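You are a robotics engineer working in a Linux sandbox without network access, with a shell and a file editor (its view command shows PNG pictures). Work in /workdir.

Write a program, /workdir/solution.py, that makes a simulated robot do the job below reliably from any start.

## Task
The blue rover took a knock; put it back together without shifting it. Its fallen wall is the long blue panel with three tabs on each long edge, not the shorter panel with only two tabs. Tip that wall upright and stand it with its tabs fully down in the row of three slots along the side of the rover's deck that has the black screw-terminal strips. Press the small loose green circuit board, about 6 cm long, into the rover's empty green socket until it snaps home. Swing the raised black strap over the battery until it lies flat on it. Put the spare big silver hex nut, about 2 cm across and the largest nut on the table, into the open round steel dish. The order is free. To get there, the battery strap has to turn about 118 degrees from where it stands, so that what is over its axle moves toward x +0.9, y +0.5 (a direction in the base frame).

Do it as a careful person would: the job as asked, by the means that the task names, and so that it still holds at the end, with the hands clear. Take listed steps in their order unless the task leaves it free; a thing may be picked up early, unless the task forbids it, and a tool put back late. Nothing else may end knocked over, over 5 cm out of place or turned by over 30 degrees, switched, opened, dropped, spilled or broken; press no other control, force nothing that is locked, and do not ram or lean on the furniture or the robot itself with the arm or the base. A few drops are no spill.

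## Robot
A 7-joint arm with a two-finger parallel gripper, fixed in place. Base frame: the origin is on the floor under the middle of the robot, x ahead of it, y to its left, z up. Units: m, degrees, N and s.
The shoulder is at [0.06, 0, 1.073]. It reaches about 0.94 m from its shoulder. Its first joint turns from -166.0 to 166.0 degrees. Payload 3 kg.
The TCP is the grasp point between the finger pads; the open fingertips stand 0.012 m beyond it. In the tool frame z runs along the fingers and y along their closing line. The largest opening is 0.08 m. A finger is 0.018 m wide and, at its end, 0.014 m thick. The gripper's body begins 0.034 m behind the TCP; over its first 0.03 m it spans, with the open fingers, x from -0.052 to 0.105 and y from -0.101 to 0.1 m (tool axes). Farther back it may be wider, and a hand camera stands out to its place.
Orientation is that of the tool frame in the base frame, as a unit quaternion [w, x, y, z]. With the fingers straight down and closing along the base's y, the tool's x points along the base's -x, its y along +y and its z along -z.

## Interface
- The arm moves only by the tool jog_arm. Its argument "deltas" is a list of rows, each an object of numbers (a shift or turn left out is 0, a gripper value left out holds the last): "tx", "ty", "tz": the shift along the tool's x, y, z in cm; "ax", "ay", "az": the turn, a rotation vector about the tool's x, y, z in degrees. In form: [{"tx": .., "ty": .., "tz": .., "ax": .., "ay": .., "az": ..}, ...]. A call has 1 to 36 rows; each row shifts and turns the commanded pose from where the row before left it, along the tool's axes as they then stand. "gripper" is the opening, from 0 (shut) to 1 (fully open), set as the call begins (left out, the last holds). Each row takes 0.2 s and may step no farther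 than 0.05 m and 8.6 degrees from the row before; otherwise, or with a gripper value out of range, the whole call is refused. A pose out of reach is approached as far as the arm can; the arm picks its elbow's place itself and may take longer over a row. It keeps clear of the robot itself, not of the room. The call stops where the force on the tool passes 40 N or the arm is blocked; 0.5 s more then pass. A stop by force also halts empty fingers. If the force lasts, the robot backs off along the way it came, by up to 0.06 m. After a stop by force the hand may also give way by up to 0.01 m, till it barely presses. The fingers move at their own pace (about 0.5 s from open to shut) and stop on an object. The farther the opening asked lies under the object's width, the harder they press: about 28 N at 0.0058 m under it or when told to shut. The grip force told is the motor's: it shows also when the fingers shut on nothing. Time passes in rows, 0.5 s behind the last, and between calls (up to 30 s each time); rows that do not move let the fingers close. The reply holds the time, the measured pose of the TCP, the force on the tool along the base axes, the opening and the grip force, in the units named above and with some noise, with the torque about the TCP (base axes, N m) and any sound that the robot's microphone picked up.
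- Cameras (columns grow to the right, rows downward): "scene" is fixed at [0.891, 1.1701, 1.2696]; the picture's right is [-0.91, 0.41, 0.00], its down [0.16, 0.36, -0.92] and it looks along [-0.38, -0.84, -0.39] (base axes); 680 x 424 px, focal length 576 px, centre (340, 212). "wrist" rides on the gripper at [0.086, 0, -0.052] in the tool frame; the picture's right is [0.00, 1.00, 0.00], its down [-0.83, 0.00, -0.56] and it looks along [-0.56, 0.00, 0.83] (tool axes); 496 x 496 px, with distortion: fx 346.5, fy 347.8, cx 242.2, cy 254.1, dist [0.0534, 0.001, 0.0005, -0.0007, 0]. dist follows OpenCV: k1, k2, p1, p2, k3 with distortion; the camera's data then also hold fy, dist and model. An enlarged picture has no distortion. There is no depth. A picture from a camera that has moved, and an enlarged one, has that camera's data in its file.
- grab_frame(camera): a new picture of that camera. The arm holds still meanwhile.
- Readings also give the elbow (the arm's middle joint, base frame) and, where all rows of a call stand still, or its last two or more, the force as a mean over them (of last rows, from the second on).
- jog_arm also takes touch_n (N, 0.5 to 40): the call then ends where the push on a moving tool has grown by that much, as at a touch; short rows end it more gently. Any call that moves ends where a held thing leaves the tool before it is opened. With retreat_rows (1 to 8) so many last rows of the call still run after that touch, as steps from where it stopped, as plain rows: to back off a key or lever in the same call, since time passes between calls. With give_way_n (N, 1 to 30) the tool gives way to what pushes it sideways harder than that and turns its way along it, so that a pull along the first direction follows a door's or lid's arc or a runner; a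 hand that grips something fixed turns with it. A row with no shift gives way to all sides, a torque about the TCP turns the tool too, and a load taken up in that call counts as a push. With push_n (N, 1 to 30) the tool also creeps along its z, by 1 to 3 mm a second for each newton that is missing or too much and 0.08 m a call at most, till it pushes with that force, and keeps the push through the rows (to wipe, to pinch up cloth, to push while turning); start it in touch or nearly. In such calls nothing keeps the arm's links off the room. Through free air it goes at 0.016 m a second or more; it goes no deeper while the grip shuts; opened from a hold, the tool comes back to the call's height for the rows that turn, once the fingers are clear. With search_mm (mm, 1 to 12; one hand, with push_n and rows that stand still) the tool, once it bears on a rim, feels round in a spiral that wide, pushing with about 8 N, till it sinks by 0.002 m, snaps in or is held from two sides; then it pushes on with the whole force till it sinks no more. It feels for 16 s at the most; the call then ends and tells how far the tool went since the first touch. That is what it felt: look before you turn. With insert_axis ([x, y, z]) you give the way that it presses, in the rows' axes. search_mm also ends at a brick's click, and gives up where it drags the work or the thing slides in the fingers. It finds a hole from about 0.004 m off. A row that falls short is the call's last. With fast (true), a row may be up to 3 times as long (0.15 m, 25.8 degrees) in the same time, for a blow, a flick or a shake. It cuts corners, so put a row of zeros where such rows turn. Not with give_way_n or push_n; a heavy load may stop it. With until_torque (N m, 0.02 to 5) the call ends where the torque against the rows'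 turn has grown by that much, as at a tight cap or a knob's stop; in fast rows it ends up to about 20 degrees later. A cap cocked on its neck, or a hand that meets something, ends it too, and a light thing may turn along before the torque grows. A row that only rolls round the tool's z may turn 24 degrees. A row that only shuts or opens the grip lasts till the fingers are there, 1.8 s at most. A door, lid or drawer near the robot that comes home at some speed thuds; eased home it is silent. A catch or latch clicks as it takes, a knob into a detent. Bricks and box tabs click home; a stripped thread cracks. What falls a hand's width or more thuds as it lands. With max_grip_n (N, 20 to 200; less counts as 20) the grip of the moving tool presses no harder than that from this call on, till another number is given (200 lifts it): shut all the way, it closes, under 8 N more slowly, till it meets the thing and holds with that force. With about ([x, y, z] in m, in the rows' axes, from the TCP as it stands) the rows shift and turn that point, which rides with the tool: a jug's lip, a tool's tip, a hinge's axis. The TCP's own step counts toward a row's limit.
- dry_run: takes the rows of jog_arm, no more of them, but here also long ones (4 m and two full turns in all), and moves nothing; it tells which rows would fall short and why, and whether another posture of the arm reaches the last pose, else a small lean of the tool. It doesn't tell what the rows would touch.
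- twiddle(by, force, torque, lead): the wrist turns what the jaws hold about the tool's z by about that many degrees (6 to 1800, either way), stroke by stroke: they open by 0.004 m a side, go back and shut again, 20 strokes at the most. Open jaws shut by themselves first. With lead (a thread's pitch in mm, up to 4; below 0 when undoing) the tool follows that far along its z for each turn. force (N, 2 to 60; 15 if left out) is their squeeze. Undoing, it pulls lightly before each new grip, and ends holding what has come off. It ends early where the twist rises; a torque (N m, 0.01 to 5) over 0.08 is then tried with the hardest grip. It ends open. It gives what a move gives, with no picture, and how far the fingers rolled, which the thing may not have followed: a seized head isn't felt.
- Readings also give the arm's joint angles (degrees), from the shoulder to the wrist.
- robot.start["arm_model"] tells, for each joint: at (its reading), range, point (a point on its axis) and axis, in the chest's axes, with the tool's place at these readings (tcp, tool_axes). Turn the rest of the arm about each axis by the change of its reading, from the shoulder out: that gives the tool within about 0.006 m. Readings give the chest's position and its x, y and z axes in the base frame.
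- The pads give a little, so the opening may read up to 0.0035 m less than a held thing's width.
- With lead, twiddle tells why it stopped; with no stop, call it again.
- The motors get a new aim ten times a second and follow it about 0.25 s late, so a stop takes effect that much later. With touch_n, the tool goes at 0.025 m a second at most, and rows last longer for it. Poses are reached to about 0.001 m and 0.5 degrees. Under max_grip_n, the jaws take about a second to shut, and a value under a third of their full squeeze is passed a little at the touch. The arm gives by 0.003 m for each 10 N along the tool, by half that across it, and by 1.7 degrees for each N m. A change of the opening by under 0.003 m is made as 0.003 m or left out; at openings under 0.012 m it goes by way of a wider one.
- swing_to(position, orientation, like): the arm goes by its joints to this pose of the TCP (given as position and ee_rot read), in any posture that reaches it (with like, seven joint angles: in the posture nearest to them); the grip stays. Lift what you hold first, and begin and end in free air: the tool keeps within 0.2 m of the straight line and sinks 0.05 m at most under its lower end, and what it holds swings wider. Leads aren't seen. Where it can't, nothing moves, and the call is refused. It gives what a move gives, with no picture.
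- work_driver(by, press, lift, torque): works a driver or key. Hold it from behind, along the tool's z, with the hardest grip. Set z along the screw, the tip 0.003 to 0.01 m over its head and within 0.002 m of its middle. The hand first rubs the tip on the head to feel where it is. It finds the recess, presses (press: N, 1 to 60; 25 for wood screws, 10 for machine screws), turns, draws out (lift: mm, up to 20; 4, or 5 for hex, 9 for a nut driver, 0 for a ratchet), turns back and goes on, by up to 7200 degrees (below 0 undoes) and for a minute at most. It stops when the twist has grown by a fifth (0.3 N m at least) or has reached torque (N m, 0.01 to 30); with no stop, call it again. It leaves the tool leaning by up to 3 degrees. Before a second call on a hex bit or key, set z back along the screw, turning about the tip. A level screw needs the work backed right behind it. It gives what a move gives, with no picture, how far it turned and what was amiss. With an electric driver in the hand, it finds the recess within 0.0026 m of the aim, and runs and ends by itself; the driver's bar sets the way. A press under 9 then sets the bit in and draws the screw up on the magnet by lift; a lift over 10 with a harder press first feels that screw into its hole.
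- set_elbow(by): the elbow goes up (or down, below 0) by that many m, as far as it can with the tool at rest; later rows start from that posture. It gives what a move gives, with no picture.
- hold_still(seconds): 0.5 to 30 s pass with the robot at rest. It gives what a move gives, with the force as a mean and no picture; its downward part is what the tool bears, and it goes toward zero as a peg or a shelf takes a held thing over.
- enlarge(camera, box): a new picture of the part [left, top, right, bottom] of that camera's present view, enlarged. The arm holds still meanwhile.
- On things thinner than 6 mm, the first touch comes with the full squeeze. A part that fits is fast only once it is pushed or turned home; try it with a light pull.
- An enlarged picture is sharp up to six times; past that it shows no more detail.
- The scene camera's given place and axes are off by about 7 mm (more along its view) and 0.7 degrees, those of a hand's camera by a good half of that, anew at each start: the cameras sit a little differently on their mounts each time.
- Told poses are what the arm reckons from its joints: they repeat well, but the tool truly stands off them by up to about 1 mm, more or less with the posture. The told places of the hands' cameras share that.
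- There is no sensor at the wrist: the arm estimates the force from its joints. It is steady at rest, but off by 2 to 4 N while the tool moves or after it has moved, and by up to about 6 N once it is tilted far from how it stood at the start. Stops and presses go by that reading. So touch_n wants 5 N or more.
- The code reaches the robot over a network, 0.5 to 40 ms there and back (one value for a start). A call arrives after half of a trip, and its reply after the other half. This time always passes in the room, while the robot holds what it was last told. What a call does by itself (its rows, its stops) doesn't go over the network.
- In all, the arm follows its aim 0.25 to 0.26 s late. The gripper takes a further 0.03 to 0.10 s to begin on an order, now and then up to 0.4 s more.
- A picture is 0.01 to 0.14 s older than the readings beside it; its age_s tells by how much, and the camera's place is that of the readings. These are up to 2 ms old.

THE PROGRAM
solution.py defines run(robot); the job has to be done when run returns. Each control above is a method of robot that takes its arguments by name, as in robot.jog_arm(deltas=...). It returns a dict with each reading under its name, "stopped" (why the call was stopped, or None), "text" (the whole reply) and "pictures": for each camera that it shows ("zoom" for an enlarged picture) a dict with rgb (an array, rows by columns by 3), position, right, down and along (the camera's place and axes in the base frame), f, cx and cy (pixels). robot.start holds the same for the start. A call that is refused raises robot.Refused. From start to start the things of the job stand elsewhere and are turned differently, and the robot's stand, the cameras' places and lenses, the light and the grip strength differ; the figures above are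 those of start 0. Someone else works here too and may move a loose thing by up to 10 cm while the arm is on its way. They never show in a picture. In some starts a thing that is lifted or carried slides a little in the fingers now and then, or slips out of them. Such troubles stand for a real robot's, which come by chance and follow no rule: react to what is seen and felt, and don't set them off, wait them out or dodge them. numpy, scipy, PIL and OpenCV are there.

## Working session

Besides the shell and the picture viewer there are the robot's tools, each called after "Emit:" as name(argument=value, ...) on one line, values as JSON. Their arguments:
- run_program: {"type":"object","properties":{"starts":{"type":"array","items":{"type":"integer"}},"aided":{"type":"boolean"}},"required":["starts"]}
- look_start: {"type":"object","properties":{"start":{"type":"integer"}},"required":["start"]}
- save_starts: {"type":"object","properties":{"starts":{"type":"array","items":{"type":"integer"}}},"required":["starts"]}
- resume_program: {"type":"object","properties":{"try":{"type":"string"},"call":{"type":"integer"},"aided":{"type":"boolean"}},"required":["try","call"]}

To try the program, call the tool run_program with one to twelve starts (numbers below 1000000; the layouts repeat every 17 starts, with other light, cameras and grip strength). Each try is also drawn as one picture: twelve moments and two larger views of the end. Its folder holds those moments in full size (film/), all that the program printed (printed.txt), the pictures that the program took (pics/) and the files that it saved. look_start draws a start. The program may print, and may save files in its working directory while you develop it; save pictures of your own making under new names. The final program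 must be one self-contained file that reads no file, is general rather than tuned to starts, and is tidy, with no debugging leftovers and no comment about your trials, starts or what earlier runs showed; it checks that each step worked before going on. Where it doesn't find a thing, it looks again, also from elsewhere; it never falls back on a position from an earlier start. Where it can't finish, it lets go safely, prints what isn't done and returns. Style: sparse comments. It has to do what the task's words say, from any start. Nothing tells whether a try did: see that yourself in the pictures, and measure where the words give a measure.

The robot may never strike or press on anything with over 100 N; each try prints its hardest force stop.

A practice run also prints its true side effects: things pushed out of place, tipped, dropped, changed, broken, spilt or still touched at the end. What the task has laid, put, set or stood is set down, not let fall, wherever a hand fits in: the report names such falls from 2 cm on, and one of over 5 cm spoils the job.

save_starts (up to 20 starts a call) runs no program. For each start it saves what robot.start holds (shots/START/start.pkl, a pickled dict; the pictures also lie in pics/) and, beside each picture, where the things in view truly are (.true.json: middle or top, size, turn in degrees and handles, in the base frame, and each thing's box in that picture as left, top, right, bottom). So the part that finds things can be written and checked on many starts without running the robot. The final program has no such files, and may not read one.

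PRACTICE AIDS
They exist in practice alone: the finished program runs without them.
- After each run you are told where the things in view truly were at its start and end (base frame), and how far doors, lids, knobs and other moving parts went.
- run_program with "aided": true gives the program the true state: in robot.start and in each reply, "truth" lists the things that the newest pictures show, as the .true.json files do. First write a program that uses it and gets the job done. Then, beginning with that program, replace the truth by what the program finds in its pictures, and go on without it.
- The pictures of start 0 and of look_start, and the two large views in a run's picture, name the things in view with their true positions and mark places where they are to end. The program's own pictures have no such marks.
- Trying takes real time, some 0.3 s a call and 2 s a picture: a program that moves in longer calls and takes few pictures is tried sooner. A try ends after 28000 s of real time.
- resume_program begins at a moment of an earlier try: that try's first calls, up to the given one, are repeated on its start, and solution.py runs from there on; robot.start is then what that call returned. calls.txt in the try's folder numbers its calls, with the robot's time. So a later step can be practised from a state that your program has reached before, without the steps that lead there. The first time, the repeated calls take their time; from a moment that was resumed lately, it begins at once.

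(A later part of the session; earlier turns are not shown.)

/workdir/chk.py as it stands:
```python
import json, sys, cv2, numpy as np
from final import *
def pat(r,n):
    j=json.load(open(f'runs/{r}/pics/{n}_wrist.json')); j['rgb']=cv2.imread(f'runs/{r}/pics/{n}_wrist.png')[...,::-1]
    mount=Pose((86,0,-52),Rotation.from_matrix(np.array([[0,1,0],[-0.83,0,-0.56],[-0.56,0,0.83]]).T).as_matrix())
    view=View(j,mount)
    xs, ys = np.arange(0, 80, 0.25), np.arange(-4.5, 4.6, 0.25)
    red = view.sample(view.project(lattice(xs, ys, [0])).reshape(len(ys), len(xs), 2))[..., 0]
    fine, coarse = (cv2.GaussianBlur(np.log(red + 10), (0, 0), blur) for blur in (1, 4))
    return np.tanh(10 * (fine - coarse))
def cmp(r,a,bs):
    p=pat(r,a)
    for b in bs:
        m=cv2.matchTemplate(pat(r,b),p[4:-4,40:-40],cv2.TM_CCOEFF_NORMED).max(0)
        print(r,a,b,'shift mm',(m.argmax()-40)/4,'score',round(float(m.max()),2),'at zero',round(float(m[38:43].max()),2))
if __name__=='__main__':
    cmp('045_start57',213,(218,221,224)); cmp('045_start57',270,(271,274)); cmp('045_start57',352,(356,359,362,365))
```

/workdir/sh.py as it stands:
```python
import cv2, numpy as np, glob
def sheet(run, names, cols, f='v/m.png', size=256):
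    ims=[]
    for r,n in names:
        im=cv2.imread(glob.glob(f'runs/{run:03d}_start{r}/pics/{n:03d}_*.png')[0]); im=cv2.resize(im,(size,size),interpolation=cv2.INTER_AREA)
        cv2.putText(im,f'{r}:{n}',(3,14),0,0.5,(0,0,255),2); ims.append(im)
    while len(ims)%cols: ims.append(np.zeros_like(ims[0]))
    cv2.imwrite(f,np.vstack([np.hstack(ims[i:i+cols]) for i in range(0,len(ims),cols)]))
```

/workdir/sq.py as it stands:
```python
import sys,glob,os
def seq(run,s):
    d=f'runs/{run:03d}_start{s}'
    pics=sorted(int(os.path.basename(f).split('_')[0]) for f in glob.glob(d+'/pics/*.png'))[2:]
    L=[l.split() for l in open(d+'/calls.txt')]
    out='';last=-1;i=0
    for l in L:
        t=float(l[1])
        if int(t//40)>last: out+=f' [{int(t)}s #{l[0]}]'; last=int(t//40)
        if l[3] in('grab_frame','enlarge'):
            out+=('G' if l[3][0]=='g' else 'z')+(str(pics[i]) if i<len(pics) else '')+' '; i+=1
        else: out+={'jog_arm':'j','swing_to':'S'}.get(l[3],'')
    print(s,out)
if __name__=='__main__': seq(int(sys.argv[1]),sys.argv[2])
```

Emit:
run_program(starts=[200,201,202,203,204,205,206,207,208,209,210,211], aided=false)

```text
start 200: the program ran to its end; ended at 323 s after 229 calls; force stops 0; side effects: none; picture: runs/054_start200/film.png
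truly, at the start (base frame, m): slotted wall panel middle [0.269, 0.518, 0.746], turned -60.0 degrees; far deck slots top [0.508, 0.282, 0.812], turned 120.0 degrees; rover chassis middle [0.574, 0.429, 0.805], turned 120.0 degrees; battery strap middle [0.61, 0.269, 0.88], turned to 120.0 degrees (shut -3.0, open 170.0); nut middle [0.403, 0.615, 0.744], turned 135.0 degrees; steel parts dish middle [0.403, 0.728, 0.752], turned 135.0 degrees; motor nut middle [0.573, 0.241, 0.827], turned 120.0 degrees; motor nut middle [0.595, 0.254, 0.827], turned 120.0 degrees; motor nut middle [0.587, 0.214, 0.827], turned 120.0 degrees; motor nut middle [0.611, 0.226, 0.827], turned 120.0 degrees; rover battery middle [0.636, 0.307, 0.839], turned 120.0 degrees; drive wheel middle [0.555, 0.212, 0.778], turned to 0.0 degrees (shut 0.0, open 360.0); timber stand middle [0.63, 0.321, 0.776], turned 120.0 degrees; motor nut middle [0.708, 0.316, 0.827], turned 120.0 degrees; motor nut middle [0.724, 0.289, 0.827], turned 120.0 degrees; motor nut middle [0.732, 0.329, 0.827], turned 120.0 degrees
truly, at the end (base frame, m): slotted wall panel middle [0.511, 0.277, 0.849], turned 120.0 degrees; far deck slots top [0.508, 0.282, 0.812], turned 120.0 degrees; rover chassis middle [0.574, 0.429, 0.805], turned 120.0 degrees; battery strap middle [0.651, 0.293, 0.852], turned to -0.4 degrees (shut -3.0, open 170.0); nut middle [0.403, 0.726, 0.751], turned 124.0 degrees; steel parts dish middle [0.403, 0.729, 0.752], turned 135.0 degrees; rover battery middle [0.636, 0.307, 0.839], turned 120.0 degrees; light switch middle [0.585, 0.388, 0.837], slid to 0.0 (shut 0.0, open 0.003); reverse switch middle [0.588, 0.39, 0.837], slid to 0.0 (shut 0.0, open 0.003); controller module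 middle [0.64, 0.411, 0.849], turned 120.0 degrees; motor nut middle [0.595, 0.254, 0.827], turned 120.0 degrees; test button middle [0.577, 0.404, 0.835], slid to -0.0 (shut 0.0, open 0.001); motor nut middle [0.573, 0.241, 0.827], turned 120.0 degrees; caster nut middle [0.553, 0.397, 0.827], turned 120.0 degrees; motor nut middle [0.611, 0.226, 0.827], turned 120.0 degrees; motor nut middle [0.587, 0.214, 0.827], turned 120.0 degrees
truly, parts that move: battery strap turns from -3 (shut) to 170 (open) degrees: 120 at the start, -0.4 to 120 on the way, -0.4 at the end; drive wheel turns from 0 (shut) to 360 (open) degrees: 0 at the start, 0 to 0 on the way, 0 at the end; test button slides from 0 (shut) to 1 (open) mm: -0 at the start, -0 to -0 on the way, -0 at the end; brass wool slides from 0 (shut) to 11 (open) mm: -0 at the start, -0 to -0 on the way, -0 at the end; work lamp switch slides from 0 (shut) to 8 (open) mm: 8 at the start, 8 to 8 on the way, 8 at the end; glue gun trigger slides from 0 (shut) to 8 (open) mm: -0 at the start, -0 to -0 on the way, -0 at the end; glue gun switch slides from 0 (shut) to 8 (open) mm: 0 at the start, 0 to 0 on the way, 0 at the end; reverse switch slides from 0 (shut) to 3 (open) mm: 0 at the start, 0 to 0 on the way, 0 at the end

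start 201: the program ran to its end; ended at 379 s after 276 calls; force stops 0; side effects: none; picture: runs/054_start201/film.png
truly, at the start (base frame, m): slotted wall panel middle [0.198, 0.518, 0.746], turned -60.0 degrees; far deck slots top [0.438, 0.282, 0.812], turned 120.0 degrees; rover chassis middle [0.504, 0.429, 0.805], turned 120.0 degrees; battery strap middle [0.54, 0.269, 0.88], turned to 120.0 degrees (shut -3.0, open 170.0); nut middle [0.332, 0.615, 0.744], turned 135.0 degrees; steel parts dish middle [0.332, 0.728, 0.752], turned 135.0 degrees; motor nut middle [0.517, 0.214, 0.827], turned 120.0 degrees; motor nut middle [0.503, 0.241, 0.827], turned 120.0 degrees; motor nut middle [0.54, 0.226, 0.827], turned 120.0 degrees; motor nut middle [0.524, 0.254, 0.827], turned 120.0 degrees; drive wheel middle [0.484, 0.212, 0.778], turned to 0.0 degrees (shut 0.0, open 360.0); balance wire middle [0.622, 0.156, 0.798]; balance wire middle [0.625, 0.157, 0.799]; balance wire middle [0.627, 0.158, 0.798]; rover battery middle [0.565, 0.307, 0.839], turned 120.0 degrees; balance wire middle [0.63, 0.16, 0.798]
truly, at the end (base frame, m): slotted wall panel middle [0.441, 0.276, 0.849], turned 120.0 degrees; far deck slots top [0.438, 0.282, 0.812], turned 120.0 degrees; rover chassis middle [0.504, 0.429, 0.805], turned 120.0 degrees; battery strap middle [0.58, 0.293, 0.852], turned to -0.4 degrees (shut -3.0, open 170.0); nut middle [0.332, 0.726, 0.751], turned 135.0 degrees; steel parts dish middle [0.332, 0.728, 0.752], turned 135.0 degrees; rover battery middle [0.565, 0.307, 0.839], turned 120.0 degrees; reverse switch middle [0.517, 0.39, 0.837], slid to 0.0 (shut 0.0, open 0.003); controller module middle [0.57, 0.411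, 0.849], turned 120.0 degrees; test button middle [0.506, 0.404, 0.835], slid to -0.0 (shut 0.0, open 0.001); motor nut middle [0.524, 0.254, 0.827], turned 120.0 degrees; caster nut middle [0.482, 0.397, 0.827], turned 120.0 degrees; motor nut middle [0.503, 0.241, 0.827], turned 120.0 degrees; caster nut middle [0.531, 0.425, 0.827], turned 120.0 degrees; motor nut middle [0.54, 0.226, 0.827], turned 120.0 degrees; motor nut middle [0.517, 0.214, 0.827], turned 120.0 degrees
truly, parts that move: battery strap turns from -3 (shut) to 170 (open) degrees: 120 at the start, -0.4 to 120 on the way, -0.4 at the end; drive wheel turns from 0 (shut) to 360 (open) degrees: 0 at the start, 0 to 0 on the way, 0 at the end; test button slides from 0 (shut) to 1 (open) mm: -0 at the start, -0 to -0 on the way, -0 at the end; work lamp switch slides from 0 (shut) to 8 (open) mm: 8 at the start, 8 to 8 on the way, 8 at the end; brass wool slides from 0 (shut) to 11 (open) mm: -0 at the start, -0 to -0 on the way, -0 at the end; glue gun switch slides from 0 (shut) to 8 (open) mm: 0 at the start, 0 to 0 on the way, 0 at the end; reverse switch slides from 0 (shut) to 3 (open) mm: 0 at the start, 0 to 0 on the way, 0 at the end; light switch slides from 0 (shut) to 3 (open) mm: 0 at the start, 0 to 0 on the way, 0 at the end

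start 202: the program ran to its end; ended at 341 s after 243 calls; force stops 0; side effects: none; picture: runs/054_start202/film.png
truly, at the start (base frame, m): slotted wall panel middle [0.269, 0.518, 0.746], turned -60.0 degrees; far deck slots top [0.508, 0.282, 0.812], turned 120.0 degrees; rover chassis middle [0.574, 0.429, 0.805], turned 120.0 degrees; battery strap middle [0.61, 0.269, 0.88], turned to 120.0 degrees (shut -3.0, open 170.0); nut middle [0.403, 0.615, 0.744], turned 135.0 degrees; steel parts dish middle [0.403, 0.728, 0.752], turned 135.0 degrees; work lamp switch middle [0.113, 0.585, 0.774], slid to 0.008 (shut 0.0, open 0.008); controller module middle [0.446, 0.544, 0.742], turned 135.0 degrees; alcohol pad tin middle [0.184, 0.721, 0.749], turned 135.0 degrees
truly, at the end (base frame, m): slotted wall panel middle [0.512, 0.276, 0.849], turned 120.0 degrees; far deck slots top [0.508, 0.282, 0.812], turned 120.0 degrees; rover chassis middle [0.574, 0.429, 0.805], turned 120.0 degrees; battery strap middle [0.651, 0.293, 0.852], turned to -0.4 degrees (shut -3.0, open 170.0); nut middle [0.402, 0.726, 0.751], turned 125.0 degrees; steel parts dish middle [0.403, 0.728, 0.752], turned 135.0 degrees; rover battery middle [0.636, 0.307, 0.839], turned 120.0 degrees; reverse switch middle [0.588, 0.39, 0.837], slid to 0.0 (shut 0.0, open 0.003); controller module middle [0.64, 0.411, 0.849], turned 120.0 degrees; test button middle [0.577, 0.404, 0.835], slid to -0.0 (shut 0.0, open 0.001); motor nut middle [0.595, 0.254, 0.827], turned 120.0 degrees; motor nut middle [0.573, 0.241, 0.827], turned 120.0 degrees; caster nut middle [0.553, 0.397, 0.827], turned 120.0 degrees; motor nut middle [0.611, 0.226, 0.827], turned 120.0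 degrees; caster nut middle [0.601, 0.425, 0.827], turned 120.0 degrees; motor nut middle [0.587, 0.214, 0.827], turned 120.0 degrees
truly, parts that move: battery strap turns from -3 (shut) to 170 (open) degrees: 120 at the start, -0.4 to 120 on the way, -0.4 at the end; work lamp switch slides from 0 (shut) to 8 (open) mm: 8 at the start, 8 to 8 on the way, 8 at the end; drive wheel turns from 0 (shut) to 360 (open) degrees: 0 at the start, 0 to 0 on the way, 0 at the end; test button slides from 0 (shut) to 1 (open) mm: -0 at the start, -0 to -0 on the way, -0 at the end; brass wool slides from 0 (shut) to 11 (open) mm: -0 at the start, -0 to -0 on the way, -0 at the end; reverse switch slides from 0 (shut) to 3 (open) mm: 0 at the start, 0 to 0 on the way, 0 at the end; light switch slides from 0 (shut) to 3 (open) mm: 0 at the start, 0 to 0 on the way, 0 at the end; glue gun switch slides from 0 (shut) to 8 (open) mm: 0 at the start, 0 to 0 on the way, 0 at the end

start 203: the program ran to its end; ended at 536 s after 363 calls; force stops 0; side effects: none; picture: runs/054_start203/film.png
truly, at the start (base frame, m): slotted wall panel middle [0.198, 0.518, 0.746], turned -60.0 degrees; far deck slots top [0.438, 0.282, 0.812], turned 120.0 degrees; rover chassis middle [0.504, 0.429, 0.805], turned 120.0 degrees; battery strap middle [0.54, 0.269, 0.88], turned to 120.0 degrees (shut -3.0, open 170.0); nut middle [0.332, 0.615, 0.744], turned 135.0 degrees; steel parts dish middle [0.332, 0.728, 0.752], turned 135.0 degrees; motor nut middle [0.517, 0.214, 0.827], turned 120.0 degrees; motor nut middle [0.503, 0.241, 0.827], turned 120.0 degrees; motor nut middle [0.54, 0.226, 0.827], turned 120.0 degrees; motor nut middle [0.524, 0.254,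 0.827], turned 120.0 degrees; drive wheel middle [0.484, 0.212, 0.778], turned to 0.0 degrees (shut 0.0, open 360.0); rover battery middle [0.565, 0.307, 0.839], turned 120.0 degrees; balance wire middle [0.622, 0.156, 0.798]; balance wire middle [0.625, 0.157, 0.799]; balance wire middle [0.627, 0.158, 0.798]; balance wire middle [0.63, 0.16, 0.798]
truly, at the end (base frame, m): slotted wall panel middle [0.441, 0.276, 0.849], turned 120.0 degrees; far deck slots top [0.438, 0.282, 0.812], turned 120.0 degrees; rover chassis middle [0.504, 0.429, 0.805], turned 120.0 degrees; battery strap middle [0.58, 0.293, 0.852], turned to -0.4 degrees (shut -3.0, open 170.0); nut middle [0.331, 0.729, 0.751], turned 140.0 degrees; steel parts dish middle [0.333, 0.729, 0.752], turned 135.0 degrees; rover battery middle [0.565, 0.307, 0.839], turned 120.0 degrees; light switch middle [0.514, 0.388, 0.837], slid to 0.0 (shut 0.0, open 0.003); reverse switch middle [0.517, 0.39, 0.837], slid to 0.0 (shut 0.0, open 0.003); controller module middle [0.57, 0.411, 0.849], turned 120.0 degrees; motor nut middle [0.524, 0.254, 0.827], turned 120.0 degrees; test button middle [0.506, 0.404, 0.835], slid to -0.0 (shut 0.0, open 0.001); motor nut middle [0.503, 0.241, 0.827], turned 120.0 degrees; caster nut middle [0.482, 0.397, 0.827], turned 120.0 degrees; motor nut middle [0.54, 0.226, 0.827], turned 120.0 degrees; motor nut middle [0.517, 0.214, 0.827], turned 120.0 degrees
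truly, parts that move: battery strap turns from -3 (shut) to 170 (open) degrees: 120 at the start, -0.4 to 120 on the way, -0.4 at the end; drive wheel turns from 0 (shut) to 360 (open) degrees: 0 at the start, 0 to 0 on the way, 0 at the end; test button slides from 0 (shut) to 1 (open) mm: -0 at the start, -0 to -0 on the way, -0 at the end; work lamp switch slides from 0 (shut) to 8 (open) mm: 8 at the start, 8 to 8 on the way, 8 at the end; brass wool slides from 0 (shut) to 11 (open) mm: -0 at the start, -0 to -0 on the way, -0 at the end; glue gun switch slides from 0 (shut) to 8 (open) mm: 0 at the start, 0 to 0 on the way, 0 at the end; glue gun trigger slides from 0 (shut) to 8 (open) mm: -0 at the start, -0 to -0 on the way, -0 at the end; reverse switch slides from 0 (shut) to 3 (open) mm: 0 at the start, 0 to 0 on the way, 0 at the end

start 204: the program ran to its end; ended at 344 s after 240 calls; force stops 0; side effects: none; picture: runs/054_start204/film.png
truly, at the start (base frame, m): slotted wall panel middle [0.269, 0.518, 0.746], turned -60.0 degrees; far deck slots top [0.508, 0.282, 0.812], turned 120.0 degrees; rover chassis middle [0.574, 0.429, 0.805], turned 120.0 degrees; battery strap middle [0.61, 0.269, 0.88], turned to 120.0 degrees (shut -3.0, open 170.0); nut middle [0.403, 0.615, 0.744], turned 135.0 degrees; steel parts dish middle [0.322, 0.7, 0.752], turned -138.0 degrees; motor nut middle [0.587, 0.214, 0.827], turned 120.0 degrees; motor nut middle [0.573, 0.241, 0.827], turned 120.0 degrees; motor nut middle [0.611, 0.226, 0.827], turned 120.0 degrees; motor nut middle [0.595, 0.254, 0.827], turned 120.0 degrees; drive wheel middle [0.555, 0.212, 0.778], turned to 0.0 degrees (shut 0.0, open 360.0); rover battery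 middle [0.636, 0.307, 0.839], turned 120.0 degrees; balance wire middle [0.693, 0.156, 0.798]; balance wire middle [0.696, 0.157, 0.799]; balance wire middle [0.698, 0.158, 0.798]; balance wire middle [0.701, 0.16, 0.798]
truly, at the end (base frame, m): slotted wall panel middle [0.511, 0.277, 0.849], turned 120.0 degrees; far deck slots top [0.508, 0.282, 0.812], turned 120.0 degrees; rover chassis middle [0.574, 0.429, 0.805], turned 120.0 degrees; battery strap middle [0.651, 0.293, 0.852], turned to -0.4 degrees (shut -3.0, open 170.0); nut middle [0.323, 0.702, 0.751], turned 131.0 degrees; steel parts dish middle [0.322, 0.7, 0.752], turned -138.0 degrees; rover battery middle [0.636, 0.307, 0.839], turned 120.0 degrees; reverse switch middle [0.588, 0.39, 0.837], slid to 0.0 (shut 0.0, open 0.003); test button middle [0.577, 0.404, 0.835], slid to -0.0 (shut 0.0, open 0.001); controller module middle [0.64, 0.411, 0.849], turned 120.0 degrees; motor nut middle [0.595, 0.254, 0.827], turned 120.0 degrees; motor nut middle [0.573, 0.241, 0.827], turned 120.0 degrees; caster nut middle [0.553, 0.397, 0.827], turned 120.0 degrees; motor nut middle [0.611, 0.226, 0.827], turned 120.0 degrees; caster nut middle [0.601, 0.425, 0.827], turned 120.0 degrees; motor nut middle [0.587, 0.214, 0.827], turned 120.0 degrees
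truly, parts that move: battery strap turns from -3 (shut) to 170 (open) degrees: 120 at the start, -0.4 to 120 on the way, -0.4 at the end; drive wheel turns from 0 (shut) to 360 (open) degrees: 0 at the start, 0 to 0 on the way, 0 at the end; test button slides from 0 (shut) to 1 (open) mm: -0 at the start, -0 to -0 on the way, -0 at the end; brass wool slides from 0 (shut) to 11 (open) mm: -0 at the start, -0 to -0 on the way, -0 at the end; work lamp switch slides from 0 (shut) to 8 (open) mm: 8 at the start, 8 to 8 on the way, 8 at the end; glue gun switch slides from 0 (shut) to 8 (open) mm: 0 at the start, 0 to 0 on the way, 0 at the end; glue gun trigger slides from 0 (shut) to 8 (open) mm: -0 at the start, -0 to -0 on the way, -0 at the end; reverse switch slides from 0 (shut) to 3 (open) mm: 0 at the start, 0 to 0 on the way, 0 at the end

start 205: the program ran to its end; ended at 324 s after 220 calls; force stops 0; side effects: none; picture: runs/054_start205/film.png
truly, at the start (base frame, m): slotted wall panel middle [0.269, 0.518, 0.746], turned -60.0 degrees; far deck slots top [0.508, 0.282, 0.812], turned 120.0 degrees; rover chassis middle [0.574, 0.429, 0.805], turned 120.0 degrees; battery strap middle [0.61, 0.269, 0.88], turned to 120.0 degrees (shut -3.0, open 170.0); nut middle [0.403, 0.615, 0.744], turned 135.0 degrees; steel parts dish middle [0.332, 0.709, 0.752], turned 137.0 degrees; work lamp switch middle [0.113, 0.585, 0.774], slid to 0.008 (shut 0.0, open 0.008); controller module middle [0.446, 0.544, 0.742], turned 135.0 degrees
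truly, at the end (base frame, m): slotted wall panel middle [0.512, 0.276, 0.849], turned 120.0 degrees; far deck slots top [0.508, 0.282, 0.812], turned 120.0 degrees; rover chassis middle [0.574, 0.429, 0.805], turned 120.0 degrees; battery strap middle [0.651, 0.293, 0.852], turned to -0.4 degrees (shut -3.0, open 170.0); nut middle [0.332, 0.711, 0.751], turned 135.0 degrees; steel parts dish middle [0.332, 0.709, 0.752], turned 137.0 degrees; rover battery middle [0.636, 0.307, 0.839], turned 120.0 degrees; light switch middle [0.585, 0.388, 0.837], slid to 0.0 (shut 0.0, open 0.003); reverse switch middle [0.588, 0.39, 0.837], slid to 0.0 (shut 0.0, open 0.003); controller module middle [0.64, 0.411, 0.849], turned 120.0 degrees; test button middle [0.577, 0.404, 0.835], slid to -0.0 (shut 0.0, open 0.001); motor nut middle [0.595, 0.254, 0.827], turned 120.0 degrees; caster nut middle [0.553, 0.397, 0.827], turned 120.0 degrees; motor nut middle [0.573, 0.241, 0.827], turned 120.0 degrees; caster nut middle [0.601, 0.425, 0.827], turned 120.0 degrees; motor nut middle [0.611, 0.226, 0.827], turned 120.0 degrees
truly, parts that move: battery strap turns from -3 (shut) to 170 (open) degrees: 120 at the start, -0.4 to 120 on the way, -0.4 at the end; work lamp switch slides from 0 (shut) to 8 (open) mm: 8 at the start, 8 to 8 on the way, 8 at the end; drive wheel turns from 0 (shut) to 360 (open) degrees: 0 at the start, 0 to 0 on the way, 0 at the end; test button slides from 0 (shut) to 1 (open) mm: -0 at the start, -0 to -0 on the way, -0 at the end; brass wool slides from 0 (shut) to 11 (open) mm: -0 at the start, -0 to -0 on the way, -0 at the end; reverse switch slides from 0 (shut) to 3 (open) mm: 0 at the start, 0 to 0 on the way, 0 at the end; light switch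 slides from 0 (shut) to 3 (open) mm: 0 at the start, 0 to 0 on the way, 0 at the end; drive wheel turns from 0 (shut) to 360 (open) degrees: 0 at the start, 0 to 0 on the way, 0 at the end

start 206: the program ran to its end; ended at 327 s after 247 calls; force stops 0; side effects: none; picture: runs/054_start206/film.png
truly, at the start (base frame, m): slotted wall panel middle [0.198, 0.518, 0.746], turned -60.0 degrees; far deck slots top [0.438, 0.282, 0.812], turned 120.0 degrees; rover chassis middle [0.504, 0.429, 0.805], turned 120.0 degrees; battery strap middle [0.54, 0.269, 0.88], turned to 120.0 degrees (shut -3.0, open 170.0); nut middle [0.332, 0.615, 0.744], turned 135.0 degrees; steel parts dish middle [0.283, 0.72, 0.752], turned -36.0 degrees; motor nut middle [0.517, 0.214, 0.827], turned 120.0 degrees; motor nut middle [0.503, 0.241, 0.827], turned 120.0 degrees; motor nut middle [0.54, 0.226, 0.827], turned 120.0 degrees; motor nut middle [0.524, 0.254, 0.827], turned 120.0 degrees; drive wheel middle [0.484, 0.212, 0.778], turned to 0.0 degrees (shut 0.0, open 360.0); rover battery middle [0.565, 0.307, 0.839], turned 120.0 degrees; balance wire middle [0.622, 0.156, 0.798]; balance wire middle [0.625, 0.157, 0.799]; balance wire middle [0.627, 0.158, 0.798]; balance wire middle [0.63, 0.16, 0.798]
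truly, at the end (base frame, m): slotted wall panel middle [0.441, 0.275, 0.849], turned 120.0 degrees; far deck slots top [0.438, 0.282, 0.812], turned 120.0 degrees; rover chassis middle [0.504, 0.429, 0.805], turned 120.0 degrees; battery strap middle [0.58, 0.293, 0.852], turned to -0.4 degrees (shut -3.0, open 170.0); nut middle [0.283, 0.72, 0.751], turned 135.0 degrees; steel parts dish middle [0.283, 0.72, 0.752], turned -36.0 degrees; rover battery middle [0.565, 0.307, 0.839], turned 120.0 degrees; light switch middle [0.514, 0.388, 0.837], slid to 0.0 (shut 0.0, open 0.003); reverse switch middle [0.517, 0.39, 0.837], slid to 0.0 (shut 0.0, open 0.003); controller module middle [0.57, 0.411, 0.849], turned 120.0 degrees; motor nut middle [0.524, 0.254, 0.827], turned 120.0 degrees; test button middle [0.506, 0.404, 0.835], slid to -0.0 (shut 0.0, open 0.001); motor nut middle [0.503, 0.241, 0.827], turned 120.0 degrees; caster nut middle [0.482, 0.397, 0.827], turned 120.0 degrees; motor nut middle [0.54, 0.226, 0.827], turned 120.0 degrees; motor nut middle [0.517, 0.214, 0.827], turned 120.0 degrees
truly, parts that move: battery strap turns from -3 (shut) to 170 (open) degrees: 120 at the start, -0.4 to 120 on the way, -0.4 at the end; drive wheel turns from 0 (shut) to 360 (open) degrees: 0 at the start, 0 to 0 on the way, 0 at the end; test button slides from 0 (shut) to 1 (open) mm: -0 at the start, -0 to -0 on the way, -0 at the end; work lamp switch slides from 0 (shut) to 8 (open) mm: 8 at the start, 8 to 8 on the way, 8 at the end; brass wool slides from 0 (shut) to 11 (open) mm: -0 at the start, -0 to -0 on the way, -0 at the end; reverse switch slides from 0 (shut) to 3 (open) mm: 0 at the start, 0 to 0 on the way, 0 at the end; light switch slides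 from 0 (shut) to 3 (open) mm: 0 at the start, 0 to 0 on the way, 0 at the end; glue gun switch slides from 0 (shut) to 8 (open) mm: 0 at the start, 0 to 0 on the way, 0 at the end

start 207: the program ran to its end; ended at 339 s after 242 calls; force stops 0; side effects: none; picture: runs/054_start207/film.png
truly, at the start (base frame, m): slotted wall panel middle [0.269, 0.447, 0.746], turned -60.0 degrees; far deck slots top [0.508, 0.211, 0.812], turned 120.0 degrees; rover chassis middle [0.574, 0.358, 0.805], turned 120.0 degrees; battery strap middle [0.61, 0.198, 0.88], turned to 120.0 degrees (shut -3.0, open 170.0); nut middle [0.403, 0.544, 0.744], turned 135.0 degrees; steel parts dish middle [0.359, 0.651, 0.752], turned -41.0 degrees; motor nut middle [0.573, 0.17, 0.827], turned 120.0 degrees; motor nut middle [0.587, 0.143, 0.827], turned 120.0 degrees; motor nut middle [0.595, 0.183, 0.827], turned 120.0 degrees; motor nut middle [0.611, 0.155, 0.827], turned 120.0 degrees; drive wheel middle [0.555, 0.142, 0.778], turned to 0.0 degrees (shut 0.0, open 360.0); rover battery middle [0.636, 0.236, 0.839], turned 120.0 degrees; balance wire middle [0.693, 0.085, 0.798]; balance wire middle [0.696, 0.086, 0.799]; timber stand middle [0.63, 0.251, 0.776], turned 120.0 degrees; balance wire middle [0.698, 0.088, 0.798]
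truly, at the end (base frame, m): slotted wall panel middle [0.511, 0.206, 0.849], turned 120.0 degrees; far deck slots top [0.508, 0.211, 0.812], turned 120.0 degrees; rover chassis middle [0.574, 0.358, 0.805], turned 120.0 degrees; battery strap middle [0.651, 0.222, 0.852], turned to -0.4 degrees (shut -3.0, open 170.0); nut middle [0.358, 0.65, 0.751], turned 135.0 degrees; steel parts dish middle [0.359, 0.651, 0.752], turned -41.0 degrees; rover battery middle [0.636, 0.236, 0.839], turned 120.0 degrees; light switch middle [0.585, 0.317, 0.837], slid to 0.0 (shut 0.0, open 0.003); reverse switch middle [0.588, 0.319, 0.837], slid to 0.0 (shut 0.0, open 0.003); controller module middle [0.64, 0.341, 0.849], turned 120.0 degrees; test button middle [0.577, 0.333, 0.835], slid to -0.0 (shut 0.0, open 0.001); motor nut middle [0.595, 0.183, 0.827], turned 120.0 degrees; motor nut middle [0.573, 0.17, 0.827], turned 120.0 degrees; caster nut middle [0.553, 0.326, 0.827], turned 120.0 degrees; motor nut middle [0.611, 0.155, 0.827], turned 120.0 degrees; caster nut middle [0.601, 0.354, 0.827], turned 120.0 degrees
truly, parts that move: battery strap turns from -3 (shut) to 170 (open) degrees: 120 at the start, -0.4 to 120 on the way, -0.4 at the end; drive wheel turns from 0 (shut) to 360 (open) degrees: 0 at the start, 0 to 0 on the way, 0 at the end; test button slides from 0 (shut) to 1 (open) mm: -0 at the start, -0 to -0 on the way, -0 at the end; brass wool slides from 0 (shut) to 11 (open) mm: -0 at the start, -0 to -0 on the way, -0 at the end; work lamp switch slides from 0 (shut) to 8 (open) mm: 8 at the start, 8 to 8 on the way, 8 at the end; glue gun switch slides from 0 (shut) to 8 (open) mm: 0 at the start, 0 to 0 on the way, 0 at the end; glue gun trigger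 slides from 0 (shut) to 8 (open) mm: -0 at the start, -0 to -0 on the way, -0 at the end; reverse switch slides from 0 (shut) to 3 (open) mm: 0 at the start, 0 to 0 on the way, 0 at the end

start 208: the program ran to its end; ended at 332 s after 228 calls; force stops 0; side effects: none; picture: runs/054_start208/film.png
truly, at the start (base frame, m): slotted wall panel middle [0.269, 0.447, 0.746], turned -60.0 degrees; far deck slots top [0.508, 0.211, 0.812], turned 120.0 degrees; rover chassis middle [0.574, 0.358, 0.805], turned 120.0 degrees; battery strap middle [0.61, 0.198, 0.88], turned to 120.0 degrees (shut -3.0, open 170.0); nut middle [0.403, 0.544, 0.744], turned 135.0 degrees; steel parts dish middle [0.324, 0.622, 0.752], turned 137.0 degrees; motor nut middle [0.587, 0.143, 0.827], turned 120.0 degrees; motor nut middle [0.573, 0.17, 0.827], turned 120.0 degrees; motor nut middle [0.611, 0.155, 0.827], turned 120.0 degrees; motor nut middle [0.595, 0.183, 0.827], turned 120.0 degrees; drive wheel middle [0.555, 0.142, 0.778], turned to 0.0 degrees (shut 0.0, open 360.0); rover battery middle [0.636, 0.236, 0.839], turned 120.0 degrees; balance wire middle [0.693, 0.085, 0.798]; caster nut middle [0.553, 0.326, 0.827], turned 120.0 degrees; balance wire middle [0.696, 0.086, 0.799]; balance wire middle [0.698, 0.088, 0.798]
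truly, at the end (base frame, m): slotted wall panel middle [0.511, 0.206, 0.849], turned 120.0 degrees; far deck slots top [0.508, 0.211, 0.812], turned 120.0 degrees; rover chassis middle [0.574, 0.358, 0.805], turned 120.0 degrees; battery strap middle [0.651, 0.222, 0.852], turned to -0.4 degrees (shut -3.0, open 170.0); nut middle [0.324, 0.623, 0.751], turned 134.0 degrees; steel parts dish middle [0.324, 0.622, 0.752], turned 137.0 degrees; rover battery middle [0.636, 0.236, 0.839], turned 120.0 degrees; light switch middle [0.585, 0.317, 0.837], slid to 0.0 (shut 0.0, open 0.003); controller module middle [0.64, 0.341, 0.849], turned 120.0 degrees; test button middle [0.577, 0.333, 0.835], slid to -0.0 (shut 0.0, open 0.001); motor nut middle [0.595, 0.183, 0.827], turned 120.0 degrees; caster nut middle [0.553, 0.326, 0.827], turned 120.0 degrees; motor nut middle [0.573, 0.17, 0.827], turned 120.0 degrees; motor nut middle [0.611, 0.155, 0.827], turned 120.0 degrees; caster nut middle [0.601, 0.354, 0.827], turned 120.0 degrees; motor nut middle [0.587, 0.143, 0.827], turned 120.0 degrees
truly, parts that move: battery strap turns from -3 (shut) to 170 (open) degrees: 120 at the start, -0.4 to 120 on the way, -0.4 at the end; drive wheel turns from 0 (shut) to 360 (open) degrees: 0 at the start, 0 to 0 on the way, 0 at the end; test button slides from 0 (shut) to 1 (open) mm: -0 at the start, -0 to -0 on the way, -0 at the end; brass wool slides from 0 (shut) to 11 (open) mm: -0 at the start, -0 to -0 on the way, -0 at the end; work lamp switch slides from 0 (shut) to 8 (open) mm: 8 at the start, 8 to 8 on the way, 8 at the end; reverse switch slides from 0 (shut) to 3 (open) mm: 0 at the start, 0 to 0 on the way, -0 at the end; light switch slides from 0 (shut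) to 3 (open) mm: 0 at the start, 0 to 0 on the way, 0 at the end; glue gun trigger slides from 0 (shut) to 8 (open) mm: -0 at the start, -0 to -0 on the way, -0 at the end

start 209: the program ran to its end; ended at 477 s after 344 calls; force stops 0; side effects: none; picture: runs/054_start209/film.png
truly, at the start (base frame, m): slotted wall panel middle [0.234, 0.482, 0.746], turned -60.0 degrees; far deck slots top [0.473, 0.246, 0.812], turned 120.0 degrees; rover chassis middle [0.539, 0.393, 0.805], turned 120.0 degrees; battery strap middle [0.575, 0.234, 0.88], turned to 120.0 degrees (shut -3.0, open 170.0); nut middle [0.368, 0.58, 0.744], turned 135.0 degrees; steel parts dish middle [0.32, 0.685, 0.752], turned 142.0 degrees; motor nut middle [0.538, 0.205, 0.827], turned 120.0 degrees; motor nut middle [0.559, 0.219, 0.827], turned 120.0 degrees; motor nut middle [0.552, 0.179, 0.827], turned 120.0 degrees; motor nut middle [0.575, 0.19, 0.827], turned 120.0 degrees; rover battery middle [0.6, 0.271, 0.839], turned 120.0 degrees; drive wheel middle [0.52, 0.177, 0.778], turned to 0.0 degrees (shut 0.0, open 360.0); timber stand middle [0.595, 0.286, 0.776], turned 120.0 degrees; motor nut middle [0.673, 0.281, 0.827], turned 120.0 degrees; motor nut middle [0.688, 0.253, 0.827], turned 120.0 degrees; motor nut middle [0.697, 0.293, 0.827], turned 120.0 degrees
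truly, at the end (base frame, m): slotted wall panel middle [0.491, 0.218, 0.849], turned 124.0 degrees; far deck slots top [0.487, 0.224, 0.812], turned 123.0 degrees; rover chassis middle [0.544, 0.375, 0.805], turned 123.0 degrees; battery strap middle [0.628, 0.243, 0.852], turned to -0.4 degrees (shut -3.0, open 170.0); nut middle [0.321, 0.685, 0.751], turned 134.0 degrees; steel parts dish middle [0.32, 0.685, 0.752], turned 142.0 degrees; rover battery middle [0.612, 0.256, 0.839], turned 123.0 degrees; light switch middle [0.557, 0.334, 0.837], slid to 0.0 (shut 0.0, open 0.003); reverse switch middle [0.56, 0.336, 0.837], slid to 0.0 (shut 0.0, open 0.003); controller module middle [0.611, 0.361, 0.849], turned 123.0 degrees; test button middle [0.548, 0.35, 0.835], slid to -0.0 (shut 0.0, open 0.001); motor nut middle [0.574, 0.201, 0.827], turned 123.0 degrees; caster nut middle [0.525, 0.341, 0.827], turned 123.0 degrees; motor nut middle [0.554, 0.187, 0.827], turned 124.0 degrees; motor nut middle [0.592, 0.174, 0.827], turned 124.0 degrees; caster nut middle [0.571, 0.372, 0.827], turned 124.0 degrees
truly, parts that move: battery strap turns from -3 (shut) to 170 (open) degrees: 120 at the start, -0.4 to 120 on the way, -0.4 at the end; drive wheel turns from 0 (shut) to 360 (open) degrees: 0 at the start, 0 to 0 on the way, 0 at the end; test button slides from 0 (shut) to 1 (open) mm: -0 at the start, -0 to -0 on the way, -0 at the end; brass wool slides from 0 (shut) to 11 (open) mm: -0 at the start, -0 to -0 on the way, -0 at the end; work lamp switch slides from 0 (shut) to 8 (open) mm: 8 at the start, 8 to 8 on the way, 8 at the end; reverse switch slides from 0 (shut) to 3 (open) mm: 0 at the start, 0 to 0 on the way, 0 at the end; light switch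 slides from 0 (shut) to 3 (open) mm: 0 at the start, 0 to 0 on the way, 0 at the end; glue gun trigger slides from 0 (shut) to 8 (open) mm: -0 at the start, -0 to -0 on the way, -0 at the end

start 210: the program ran to its end; ended at 377 s after 257 calls; force stops 0; side effects: none; picture: runs/054_start210/film.png
truly, at the start (base frame, m): slotted wall panel middle [0.269, 0.447, 0.746], turned -60.0 degrees; far deck slots top [0.508, 0.211, 0.812], turned 120.0 degrees; rover chassis middle [0.574, 0.358, 0.805], turned 120.0 degrees; battery strap middle [0.61, 0.198, 0.88], turned to 120.0 degrees (shut -3.0, open 170.0); nut middle [0.403, 0.544, 0.744], turned 135.0 degrees; steel parts dish middle [0.34, 0.633, 0.752], turned 50.0 degrees; motor nut middle [0.587, 0.143, 0.827], turned 120.0 degrees; motor nut middle [0.573, 0.17, 0.827], turned 120.0 degrees; motor nut middle [0.611, 0.155, 0.827], turned 120.0 degrees; motor nut middle [0.595, 0.183, 0.827], turned 120.0 degrees; drive wheel middle [0.555, 0.142, 0.778], turned to 0.0 degrees (shut 0.0, open 360.0); rover battery middle [0.636, 0.236, 0.839], turned 120.0 degrees; balance wire middle [0.693, 0.085, 0.798]; balance wire middle [0.696, 0.086, 0.799]; balance wire middle [0.698, 0.088, 0.798]; balance wire middle [0.701, 0.089, 0.798]
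truly, at the end (base frame, m): slotted wall panel middle [0.512, 0.205, 0.849], turned 120.0 degrees; far deck slots top [0.508, 0.211, 0.812], turned 120.0 degrees; rover chassis middle [0.575, 0.358, 0.805], turned 120.0 degrees; battery strap middle [0.651, 0.222, 0.852], turned to -0.4 degrees (shut -3.0, open 170.0); nut middle [0.34, 0.635, 0.751], turned 135.0 degrees; steel parts dish middle [0.34, 0.633, 0.752], turned 50.0 degrees; rover battery middle [0.636, 0.236, 0.839], turned 120.0 degrees; light switch middle [0.585, 0.317, 0.837], slid to 0.0 (shut 0.0, open 0.003); reverse switch middle [0.588, 0.319, 0.837], slid to 0.0 (shut 0.0, open 0.003); test button middle [0.577, 0.333, 0.835], slid to -0.0 (shut 0.0, open 0.001); motor nut middle [0.595, 0.183, 0.827], turned 120.0 degrees; controller module middle [0.641, 0.341, 0.849], turned 120.0 degrees; motor nut middle [0.573, 0.17, 0.827], turned 120.0 degrees; caster nut middle [0.553, 0.326, 0.827], turned 120.0 degrees; motor nut middle [0.611, 0.155, 0.827], turned 120.0 degrees; motor nut middle [0.587, 0.143, 0.827], turned 120.0 degrees
truly, parts that move: battery strap turns from -3 (shut) to 170 (open) degrees: 120 at the start, -0.4 to 120 on the way, -0.4 at the end; drive wheel turns from 0 (shut) to 360 (open) degrees: 0 at the start, 0 to 0 on the way, 0 at the end; test button slides from 0 (shut) to 1 (open) mm: -0 at the start, -0 to -0 on the way, -0 at the end; work lamp switch slides from 0 (shut) to 8 (open) mm: 8 at the start, 8 to 8 on the way, 8 at the end; brass wool slides from 0 (shut) to 11 (open) mm: -0 at the start, -0 to -0 on the way, -0 at the end; reverse switch slides from 0 (shut) to 3 (open) mm: 0 at the start, 0 to 0 on the way, 0 at the end; light switch slides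 from 0 (shut) to 3 (open) mm: 0 at the start, 0 to 0 on the way, 0 at the end; glue gun switch slides from 0 (shut) to 8 (open) mm: 0 at the start, 0 to 0 on the way, 0 at the end

start 211: the program ran to its end; ended at 318 s after 219 calls; force stops 0; side effects: none; picture: runs/054_start211/film.png
truly, at the start (base frame, m): slotted wall panel middle [0.198, 0.447, 0.746], turned -60.0 degrees; far deck slots top [0.438, 0.211, 0.812], turned 120.0 degrees; rover chassis middle [0.504, 0.358, 0.805], turned 120.0 degrees; battery strap middle [0.54, 0.198, 0.88], turned to 120.0 degrees (shut -3.0, open 170.0); nut middle [0.332, 0.544, 0.744], turned 135.0 degrees; steel parts dish middle [0.238, 0.606, 0.752], turned -43.0 degrees; caster nut middle [0.482, 0.326, 0.827], turned 120.0 degrees; motor nut middle [0.503, 0.17, 0.827], turned 120.0 degrees; motor nut middle [0.524, 0.183, 0.827], turned 120.0 degrees; rover battery middle [0.565, 0.236, 0.839], turned 120.0 degrees; motor nut middle [0.517, 0.143, 0.827], turned 120.0 degrees; motor nut middle [0.54, 0.155, 0.827], turned 120.0 degrees; drive wheel middle [0.484, 0.142, 0.778], turned to 0.0 degrees (shut 0.0, open 360.0); timber stand middle [0.559, 0.251, 0.776], turned 120.0 degrees; motor nut middle [0.637, 0.245, 0.827], turned 120.0 degrees; motor nut middle [0.653, 0.218, 0.827], turned 120.0 degrees
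truly, at the end (base frame, m): slotted wall panel middle [0.441, 0.206, 0.849], turned 120.0 degrees; far deck slots top [0.438, 0.211, 0.812], turned 120.0 degrees; rover chassis middle [0.504, 0.358, 0.805], turned 120.0 degrees; battery strap middle [0.58, 0.222, 0.852], turned to -0.4 degrees (shut -3.0, open 170.0); nut middle [0.238, 0.604, 0.751], turned 135.0 degrees; steel parts dish middle [0.239, 0.606, 0.752], turned -43.0 degrees; rover battery middle [0.565, 0.236, 0.839], turned 120.0 degrees; light switch middle [0.514, 0.317, 0.837], slid to 0.0 (shut 0.0, open 0.003); reverse switch middle [0.517, 0.319, 0.837], slid to 0.0 (shut 0.0, open 0.003); controller module middle [0.57, 0.341, 0.849], turned 120.0 degrees; test button middle [0.506, 0.333, 0.835], slid to -0.0 (shut 0.0, open 0.001); motor nut middle [0.524, 0.183, 0.827], turned 120.0 degrees; caster nut middle [0.482, 0.326, 0.827], turned 120.0 degrees; motor nut middle [0.503, 0.17, 0.827], turned 120.0 degrees; caster nut middle [0.531, 0.354, 0.827], turned 120.0 degrees; motor nut middle [0.54, 0.155, 0.827], turned 120.0 degrees
truly, parts that move: battery strap turns from -3 (shut) to 170 (open) degrees: 120 at the start, -0.4 to 120 on the way, -0.4 at the end; drive wheel turns from 0 (shut) to 360 (open) degrees: 0 at the start, 0 to 0 on the way, 0 at the end; test button slides from 0 (shut) to 1 (open) mm: -0 at the start, -0 to -0 on the way, -0 at the end; brass wool slides from 0 (shut) to 11 (open) mm: -0 at the start, -0 to -0 on the way, -0 at the end; work lamp switch slides from 0 (shut) to 8 (open) mm: 8 at the start, 8 to 8 on the way, 8 at the end; reverse switch slides from 0 (shut) to 3 (open) mm: 0 at the start, 0 to 0 on the way, 0 at the end; light switch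 slides from 0 (shut) to 3 (open) mm: 0 at the start, 0 to 0 on the way, 0 at the end; glue gun trigger slides from 0 (shut) to 8 (open) mm: -0 at the start, -0 to -0 on the way, -0 at the end
```

View /workdir/runs/054_start209/film.png

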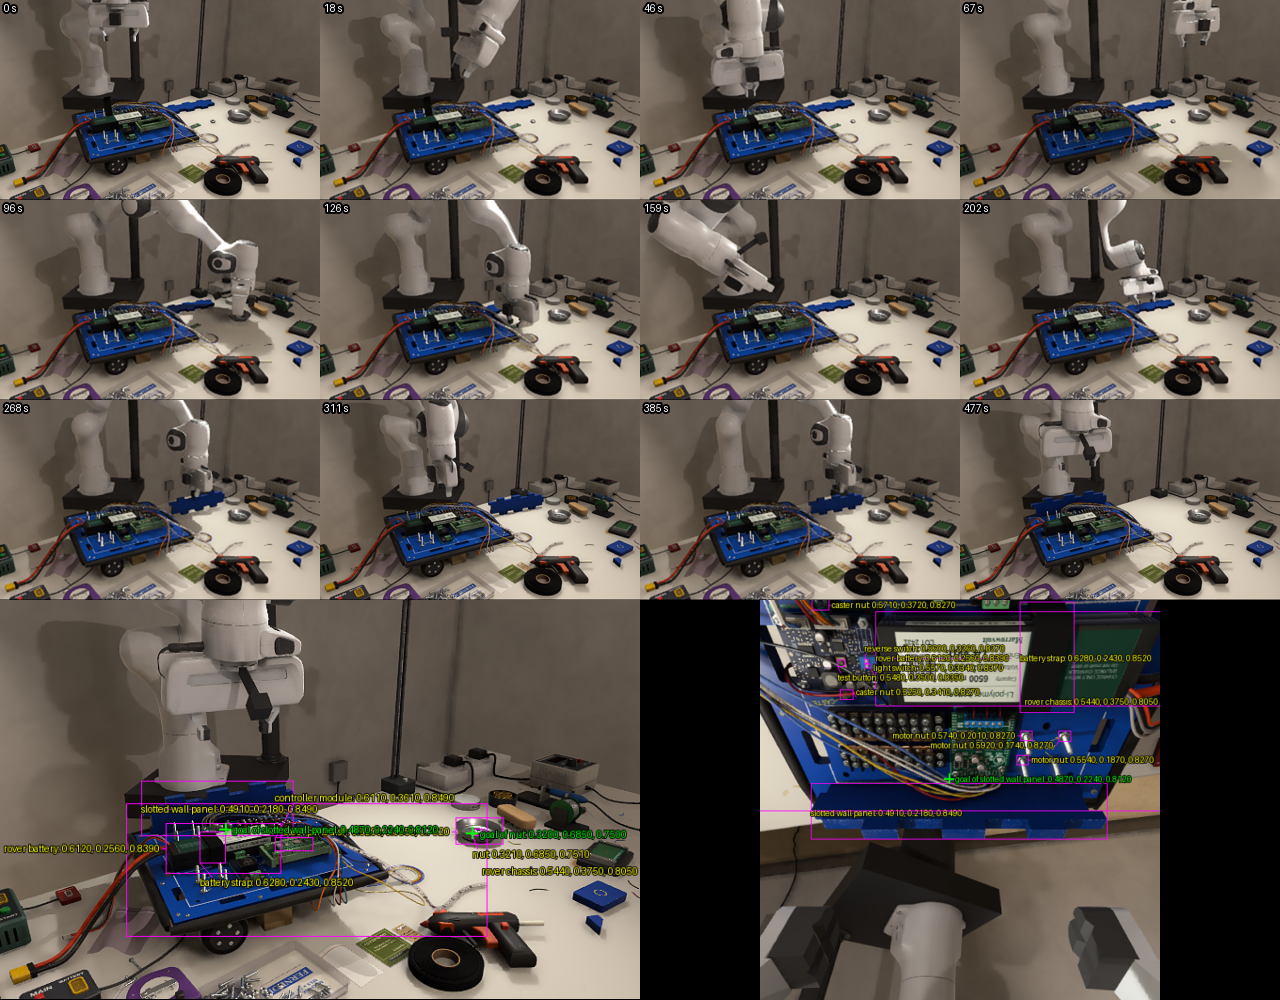

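```bash
cd /workdir; for s in 209 203 201 210; do python3 sq.py 054 $s | fold -w 240; done
```

```text
209  [0s #1]G1 jjG7 jG11 jG16 jG21 jG25 jG30 jj [40s #30]jjjjjG45 jSG51 z52 z53 jjG59 z60 jz65  [85s #55]jjjz73 jjjjG82 z83 z84 jG88 z89 jG94 z95 z96 z97 jz103  [125s #87]jjjjjjjjjjjjG126 z127 jz131 jz135 jz140  [162s #119]jjjjjjjjjG155 z15
6 jG160 z161 jG165 z166 jjG172  [202s #148]jjjjjjjjG185 z186 z187 jG193 jj [240s #168]G197 G198 jG202 jG205 jG208 jG211 jjjjjjSG222  [280s #194]jG227 jG231 jG235 jG239 jjG245 z246 z247 G248 jjG253 jG257  [322s #227]jG261 jG266 jG270 jG274 j
jjjG282 jG286 jG290 j [360s #259]G294 jG299 jjG304 z305 z306 jG312 jjG316 G317 jG320 jG323  [403s #288]jG326 jG330 jjjjjjjjjjjjjj [440s #315]jSG356 jG360 jSG365 jjG371 z372 z373 jjSG379 jG383 
203  [0s #1]G1 jjG7 jG11 jG16 jG21 jG25 jG30 jj [41s #30]jjjjjG45 jSG51 z52 z53 jG58 z59 z60 jz65 jj [81s #58]jG72 z73 z74 jG78 z79 jz84 jjjz91 jjj [120s #83]jG101 z102 z103 jjG109 z110 jjG117 z118 z119 z120 jG124 z125 z127 z128 jG132 z133 
 [162s #117]jjz140 jjjjjjjjjjjj [200s #139]jjG166 z167 jz172 jz176 jz180 jjjjjjjjjj [241s #172]jSG202 z203 jG207 z208 jG212 z213 jG217 jjjjjjSG228 z229 j [280s #204]G234 jjjjjjSG245 z246 jG250 jjjj [321s #225]jjjjjG264 z265 jjG270 jj [361s 
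#241]jjjjjjG283 z284 z285 jG290 jjG294 G295  [402s #262]jG299 jG302 jjjjjjSG312 jG317 jG321 jG325 jG329  [444s #294]jjG335 z336 z337 jG342 jjG346 G347 jG350 jG354  [480s #317]jG357 jG360 jjjjjjjjjjjSG380 j [520s #344]G384 jG388 jG392 z393 z
395 jG399 jG403 
201  [0s #1]G1 jjG7 jG11 jG16 jG21 jG25 jG30 jj [40s #30]jjjjjG45 jSG51 z52 z53 jG58 z59 z60 jz65 j [80s #56]jjz72 jjjjG81 z82 z83 jG88 z89 jG93 z94 z95 z96 jG101 z102 z103 z104 jG108 z109 jz115  [126s #99]jjjjjjjjjjjjjjG142 z143 jz147 jz15
2  [161s #132]jz156 jjjjjjjjjG172 z173 jG177 z178 jG183 z184 jjG190 j [201s #166]jjjG198 z199 jG203 jjjjjjj [240s #184]jjG217 z218 jjG224 jjjjjjj [285s #203]jjG238 z239 z240 jG245 jjG250 G251 jG254 jG257  [320s #225]jG261 jG264 jjjjjjjjjjjj
jjS [360s #253]G290 jG294 jG298 jG302 z303 z304 jG308 jG313 
210  [0s #1]G1 jjG7 jG11 jG16 jG21 jG25 jG30 jj [41s #30]jjjjjG44 jSG51 z52 z53 jjG59 z60 j [80s #53]z65 jjjz72 jjjjG81 z82 z83 jG88 z89 jG93 z94  [120s #82]jz100 jjjjjjjjjG116 z117 jz121 jz125 jz130 j [160s #112]jjjjjjjG144 z145 jG149 z150
 jG154 z155 jjG161 jj [200s #141]jjjjjjjG176 z177 z178 jG183 jjG188 G189  [245s #163]jG192 jjjjjjSG203 jG207 jG212 jG216 jG220  [284s #192]jjG226 z227 z228 jG234 jjG238 G239 jG242 jG245 jG249  [321s #218]jG252 jjjjjjjjSG266 jG270 jG274  [36
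1s #243]jjG280 z281 z282 jjG287 jG291 
```

```bash
cd /workdir && python3 -c "
from sh import sheet
sheet(54,[(209,n) for n in (185,193,197,198,202,205,208,211,222,227,231,245)],4,size=400)
from chk import cmp
cmp('054_start209',197,(202,205,208,211))
"; awk '$1>=158 && $1<=194' runs/054_start209/calls.txt | tr '\n' ';'; for n in 193 197 202 205 208 211; do cut -c1-140 runs/054_start209/pics/${n}_wrist.json; echo; done
```

```text
054_start209 197 202 shift mm 0.0 score 0.74 at zero 0.74
054_start209 197 205 shift mm 0.0 score 0.72 at zero 0.72
054_start209 197 208 shift mm 0.0 score 0.73 at zero 0.73
054_start209 197 211 shift mm -7.5 score 0.09 at zero 0.02
158 223.8 s grab_frame;159 223.8 s enlarge;160 223.8 s enlarge;161 223.9 s dry_run;162 223.9 s dry_run;163 231.8 s jog_arm;164 232.8 s hold_still;165 232.8 s grab_frame;166 238.9 s jog_arm;167 239.8 s jog_arm;168 240.9 s hold_still;169 240.9 s grab_frame;170 240.9 s grab_frame;171 248.2 s jog_arm;172 249.3 s hold_still;173 249.3 s grab_frame;174 251.2 s jog_arm;175 252.2 s hold_still;176 252.2 s grab_frame;177 255.2 s jog_arm;178 256.2 s hold_still;179 256.2 s grab_frame;180 259.1 s jog_arm;181 260.1 s hold_still;182 260.2 s grab_frame;183 260.9 s jog_arm;184 267.6 s jog_arm;185 269.7 s jog_arm;186 270.6 s jog_arm;187 272.0 s jog_arm;188 272.0 s dry_run;189 274.9 s jog_arm;190 277.7 s swing_to;191 278.7 s hold_still;192 278.7 s grab_frame;193 278.8 s dry_run;194 280.9 s jog_arm;{"position": [0.312, 0.4302, 0.8977], "right": [-0.8691, -0.4946, 0.0046], "down": [-0.4075, 0.7215, 0.5599], "along": [-0.2802, 0.4848, -0.

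{"position": [0.3128, 0.4306, 0.8591], "right": [-0.8736, -0.4866, -0.003], "down": [-0.4058, 0.7251, 0.5564], "along": [-0.2686, 0.4873, -0

{"position": [0.2278, 0.581, 0.8882], "right": [0.8672, 0.4979, 0.001], "down": [0.4111, -0.717, 0.5629], "along": [0.2811, -0.4878, -0.8265

{"position": [0.2685, 0.6031, 0.9586], "right": [0.8665, 0.4992, 0.0015], "down": [0.4123, -0.7175, 0.5615], "along": [0.2814, -0.4859, -0.8

{"position": [0.3496, 0.4594, 0.9582], "right": [0.8663, 0.4995, 0.0015], "down": [0.4127, -0.7175, 0.5613], "along": [0.2815, -0.4856, -0.8

{"position": [0.4292, 0.3184, 0.9602], "right": [0.8547, 0.5192, 0.0029], "down": [0.4296, -0.7103, 0.5575], "along": [0.2915, -0.4753, -0.8
```

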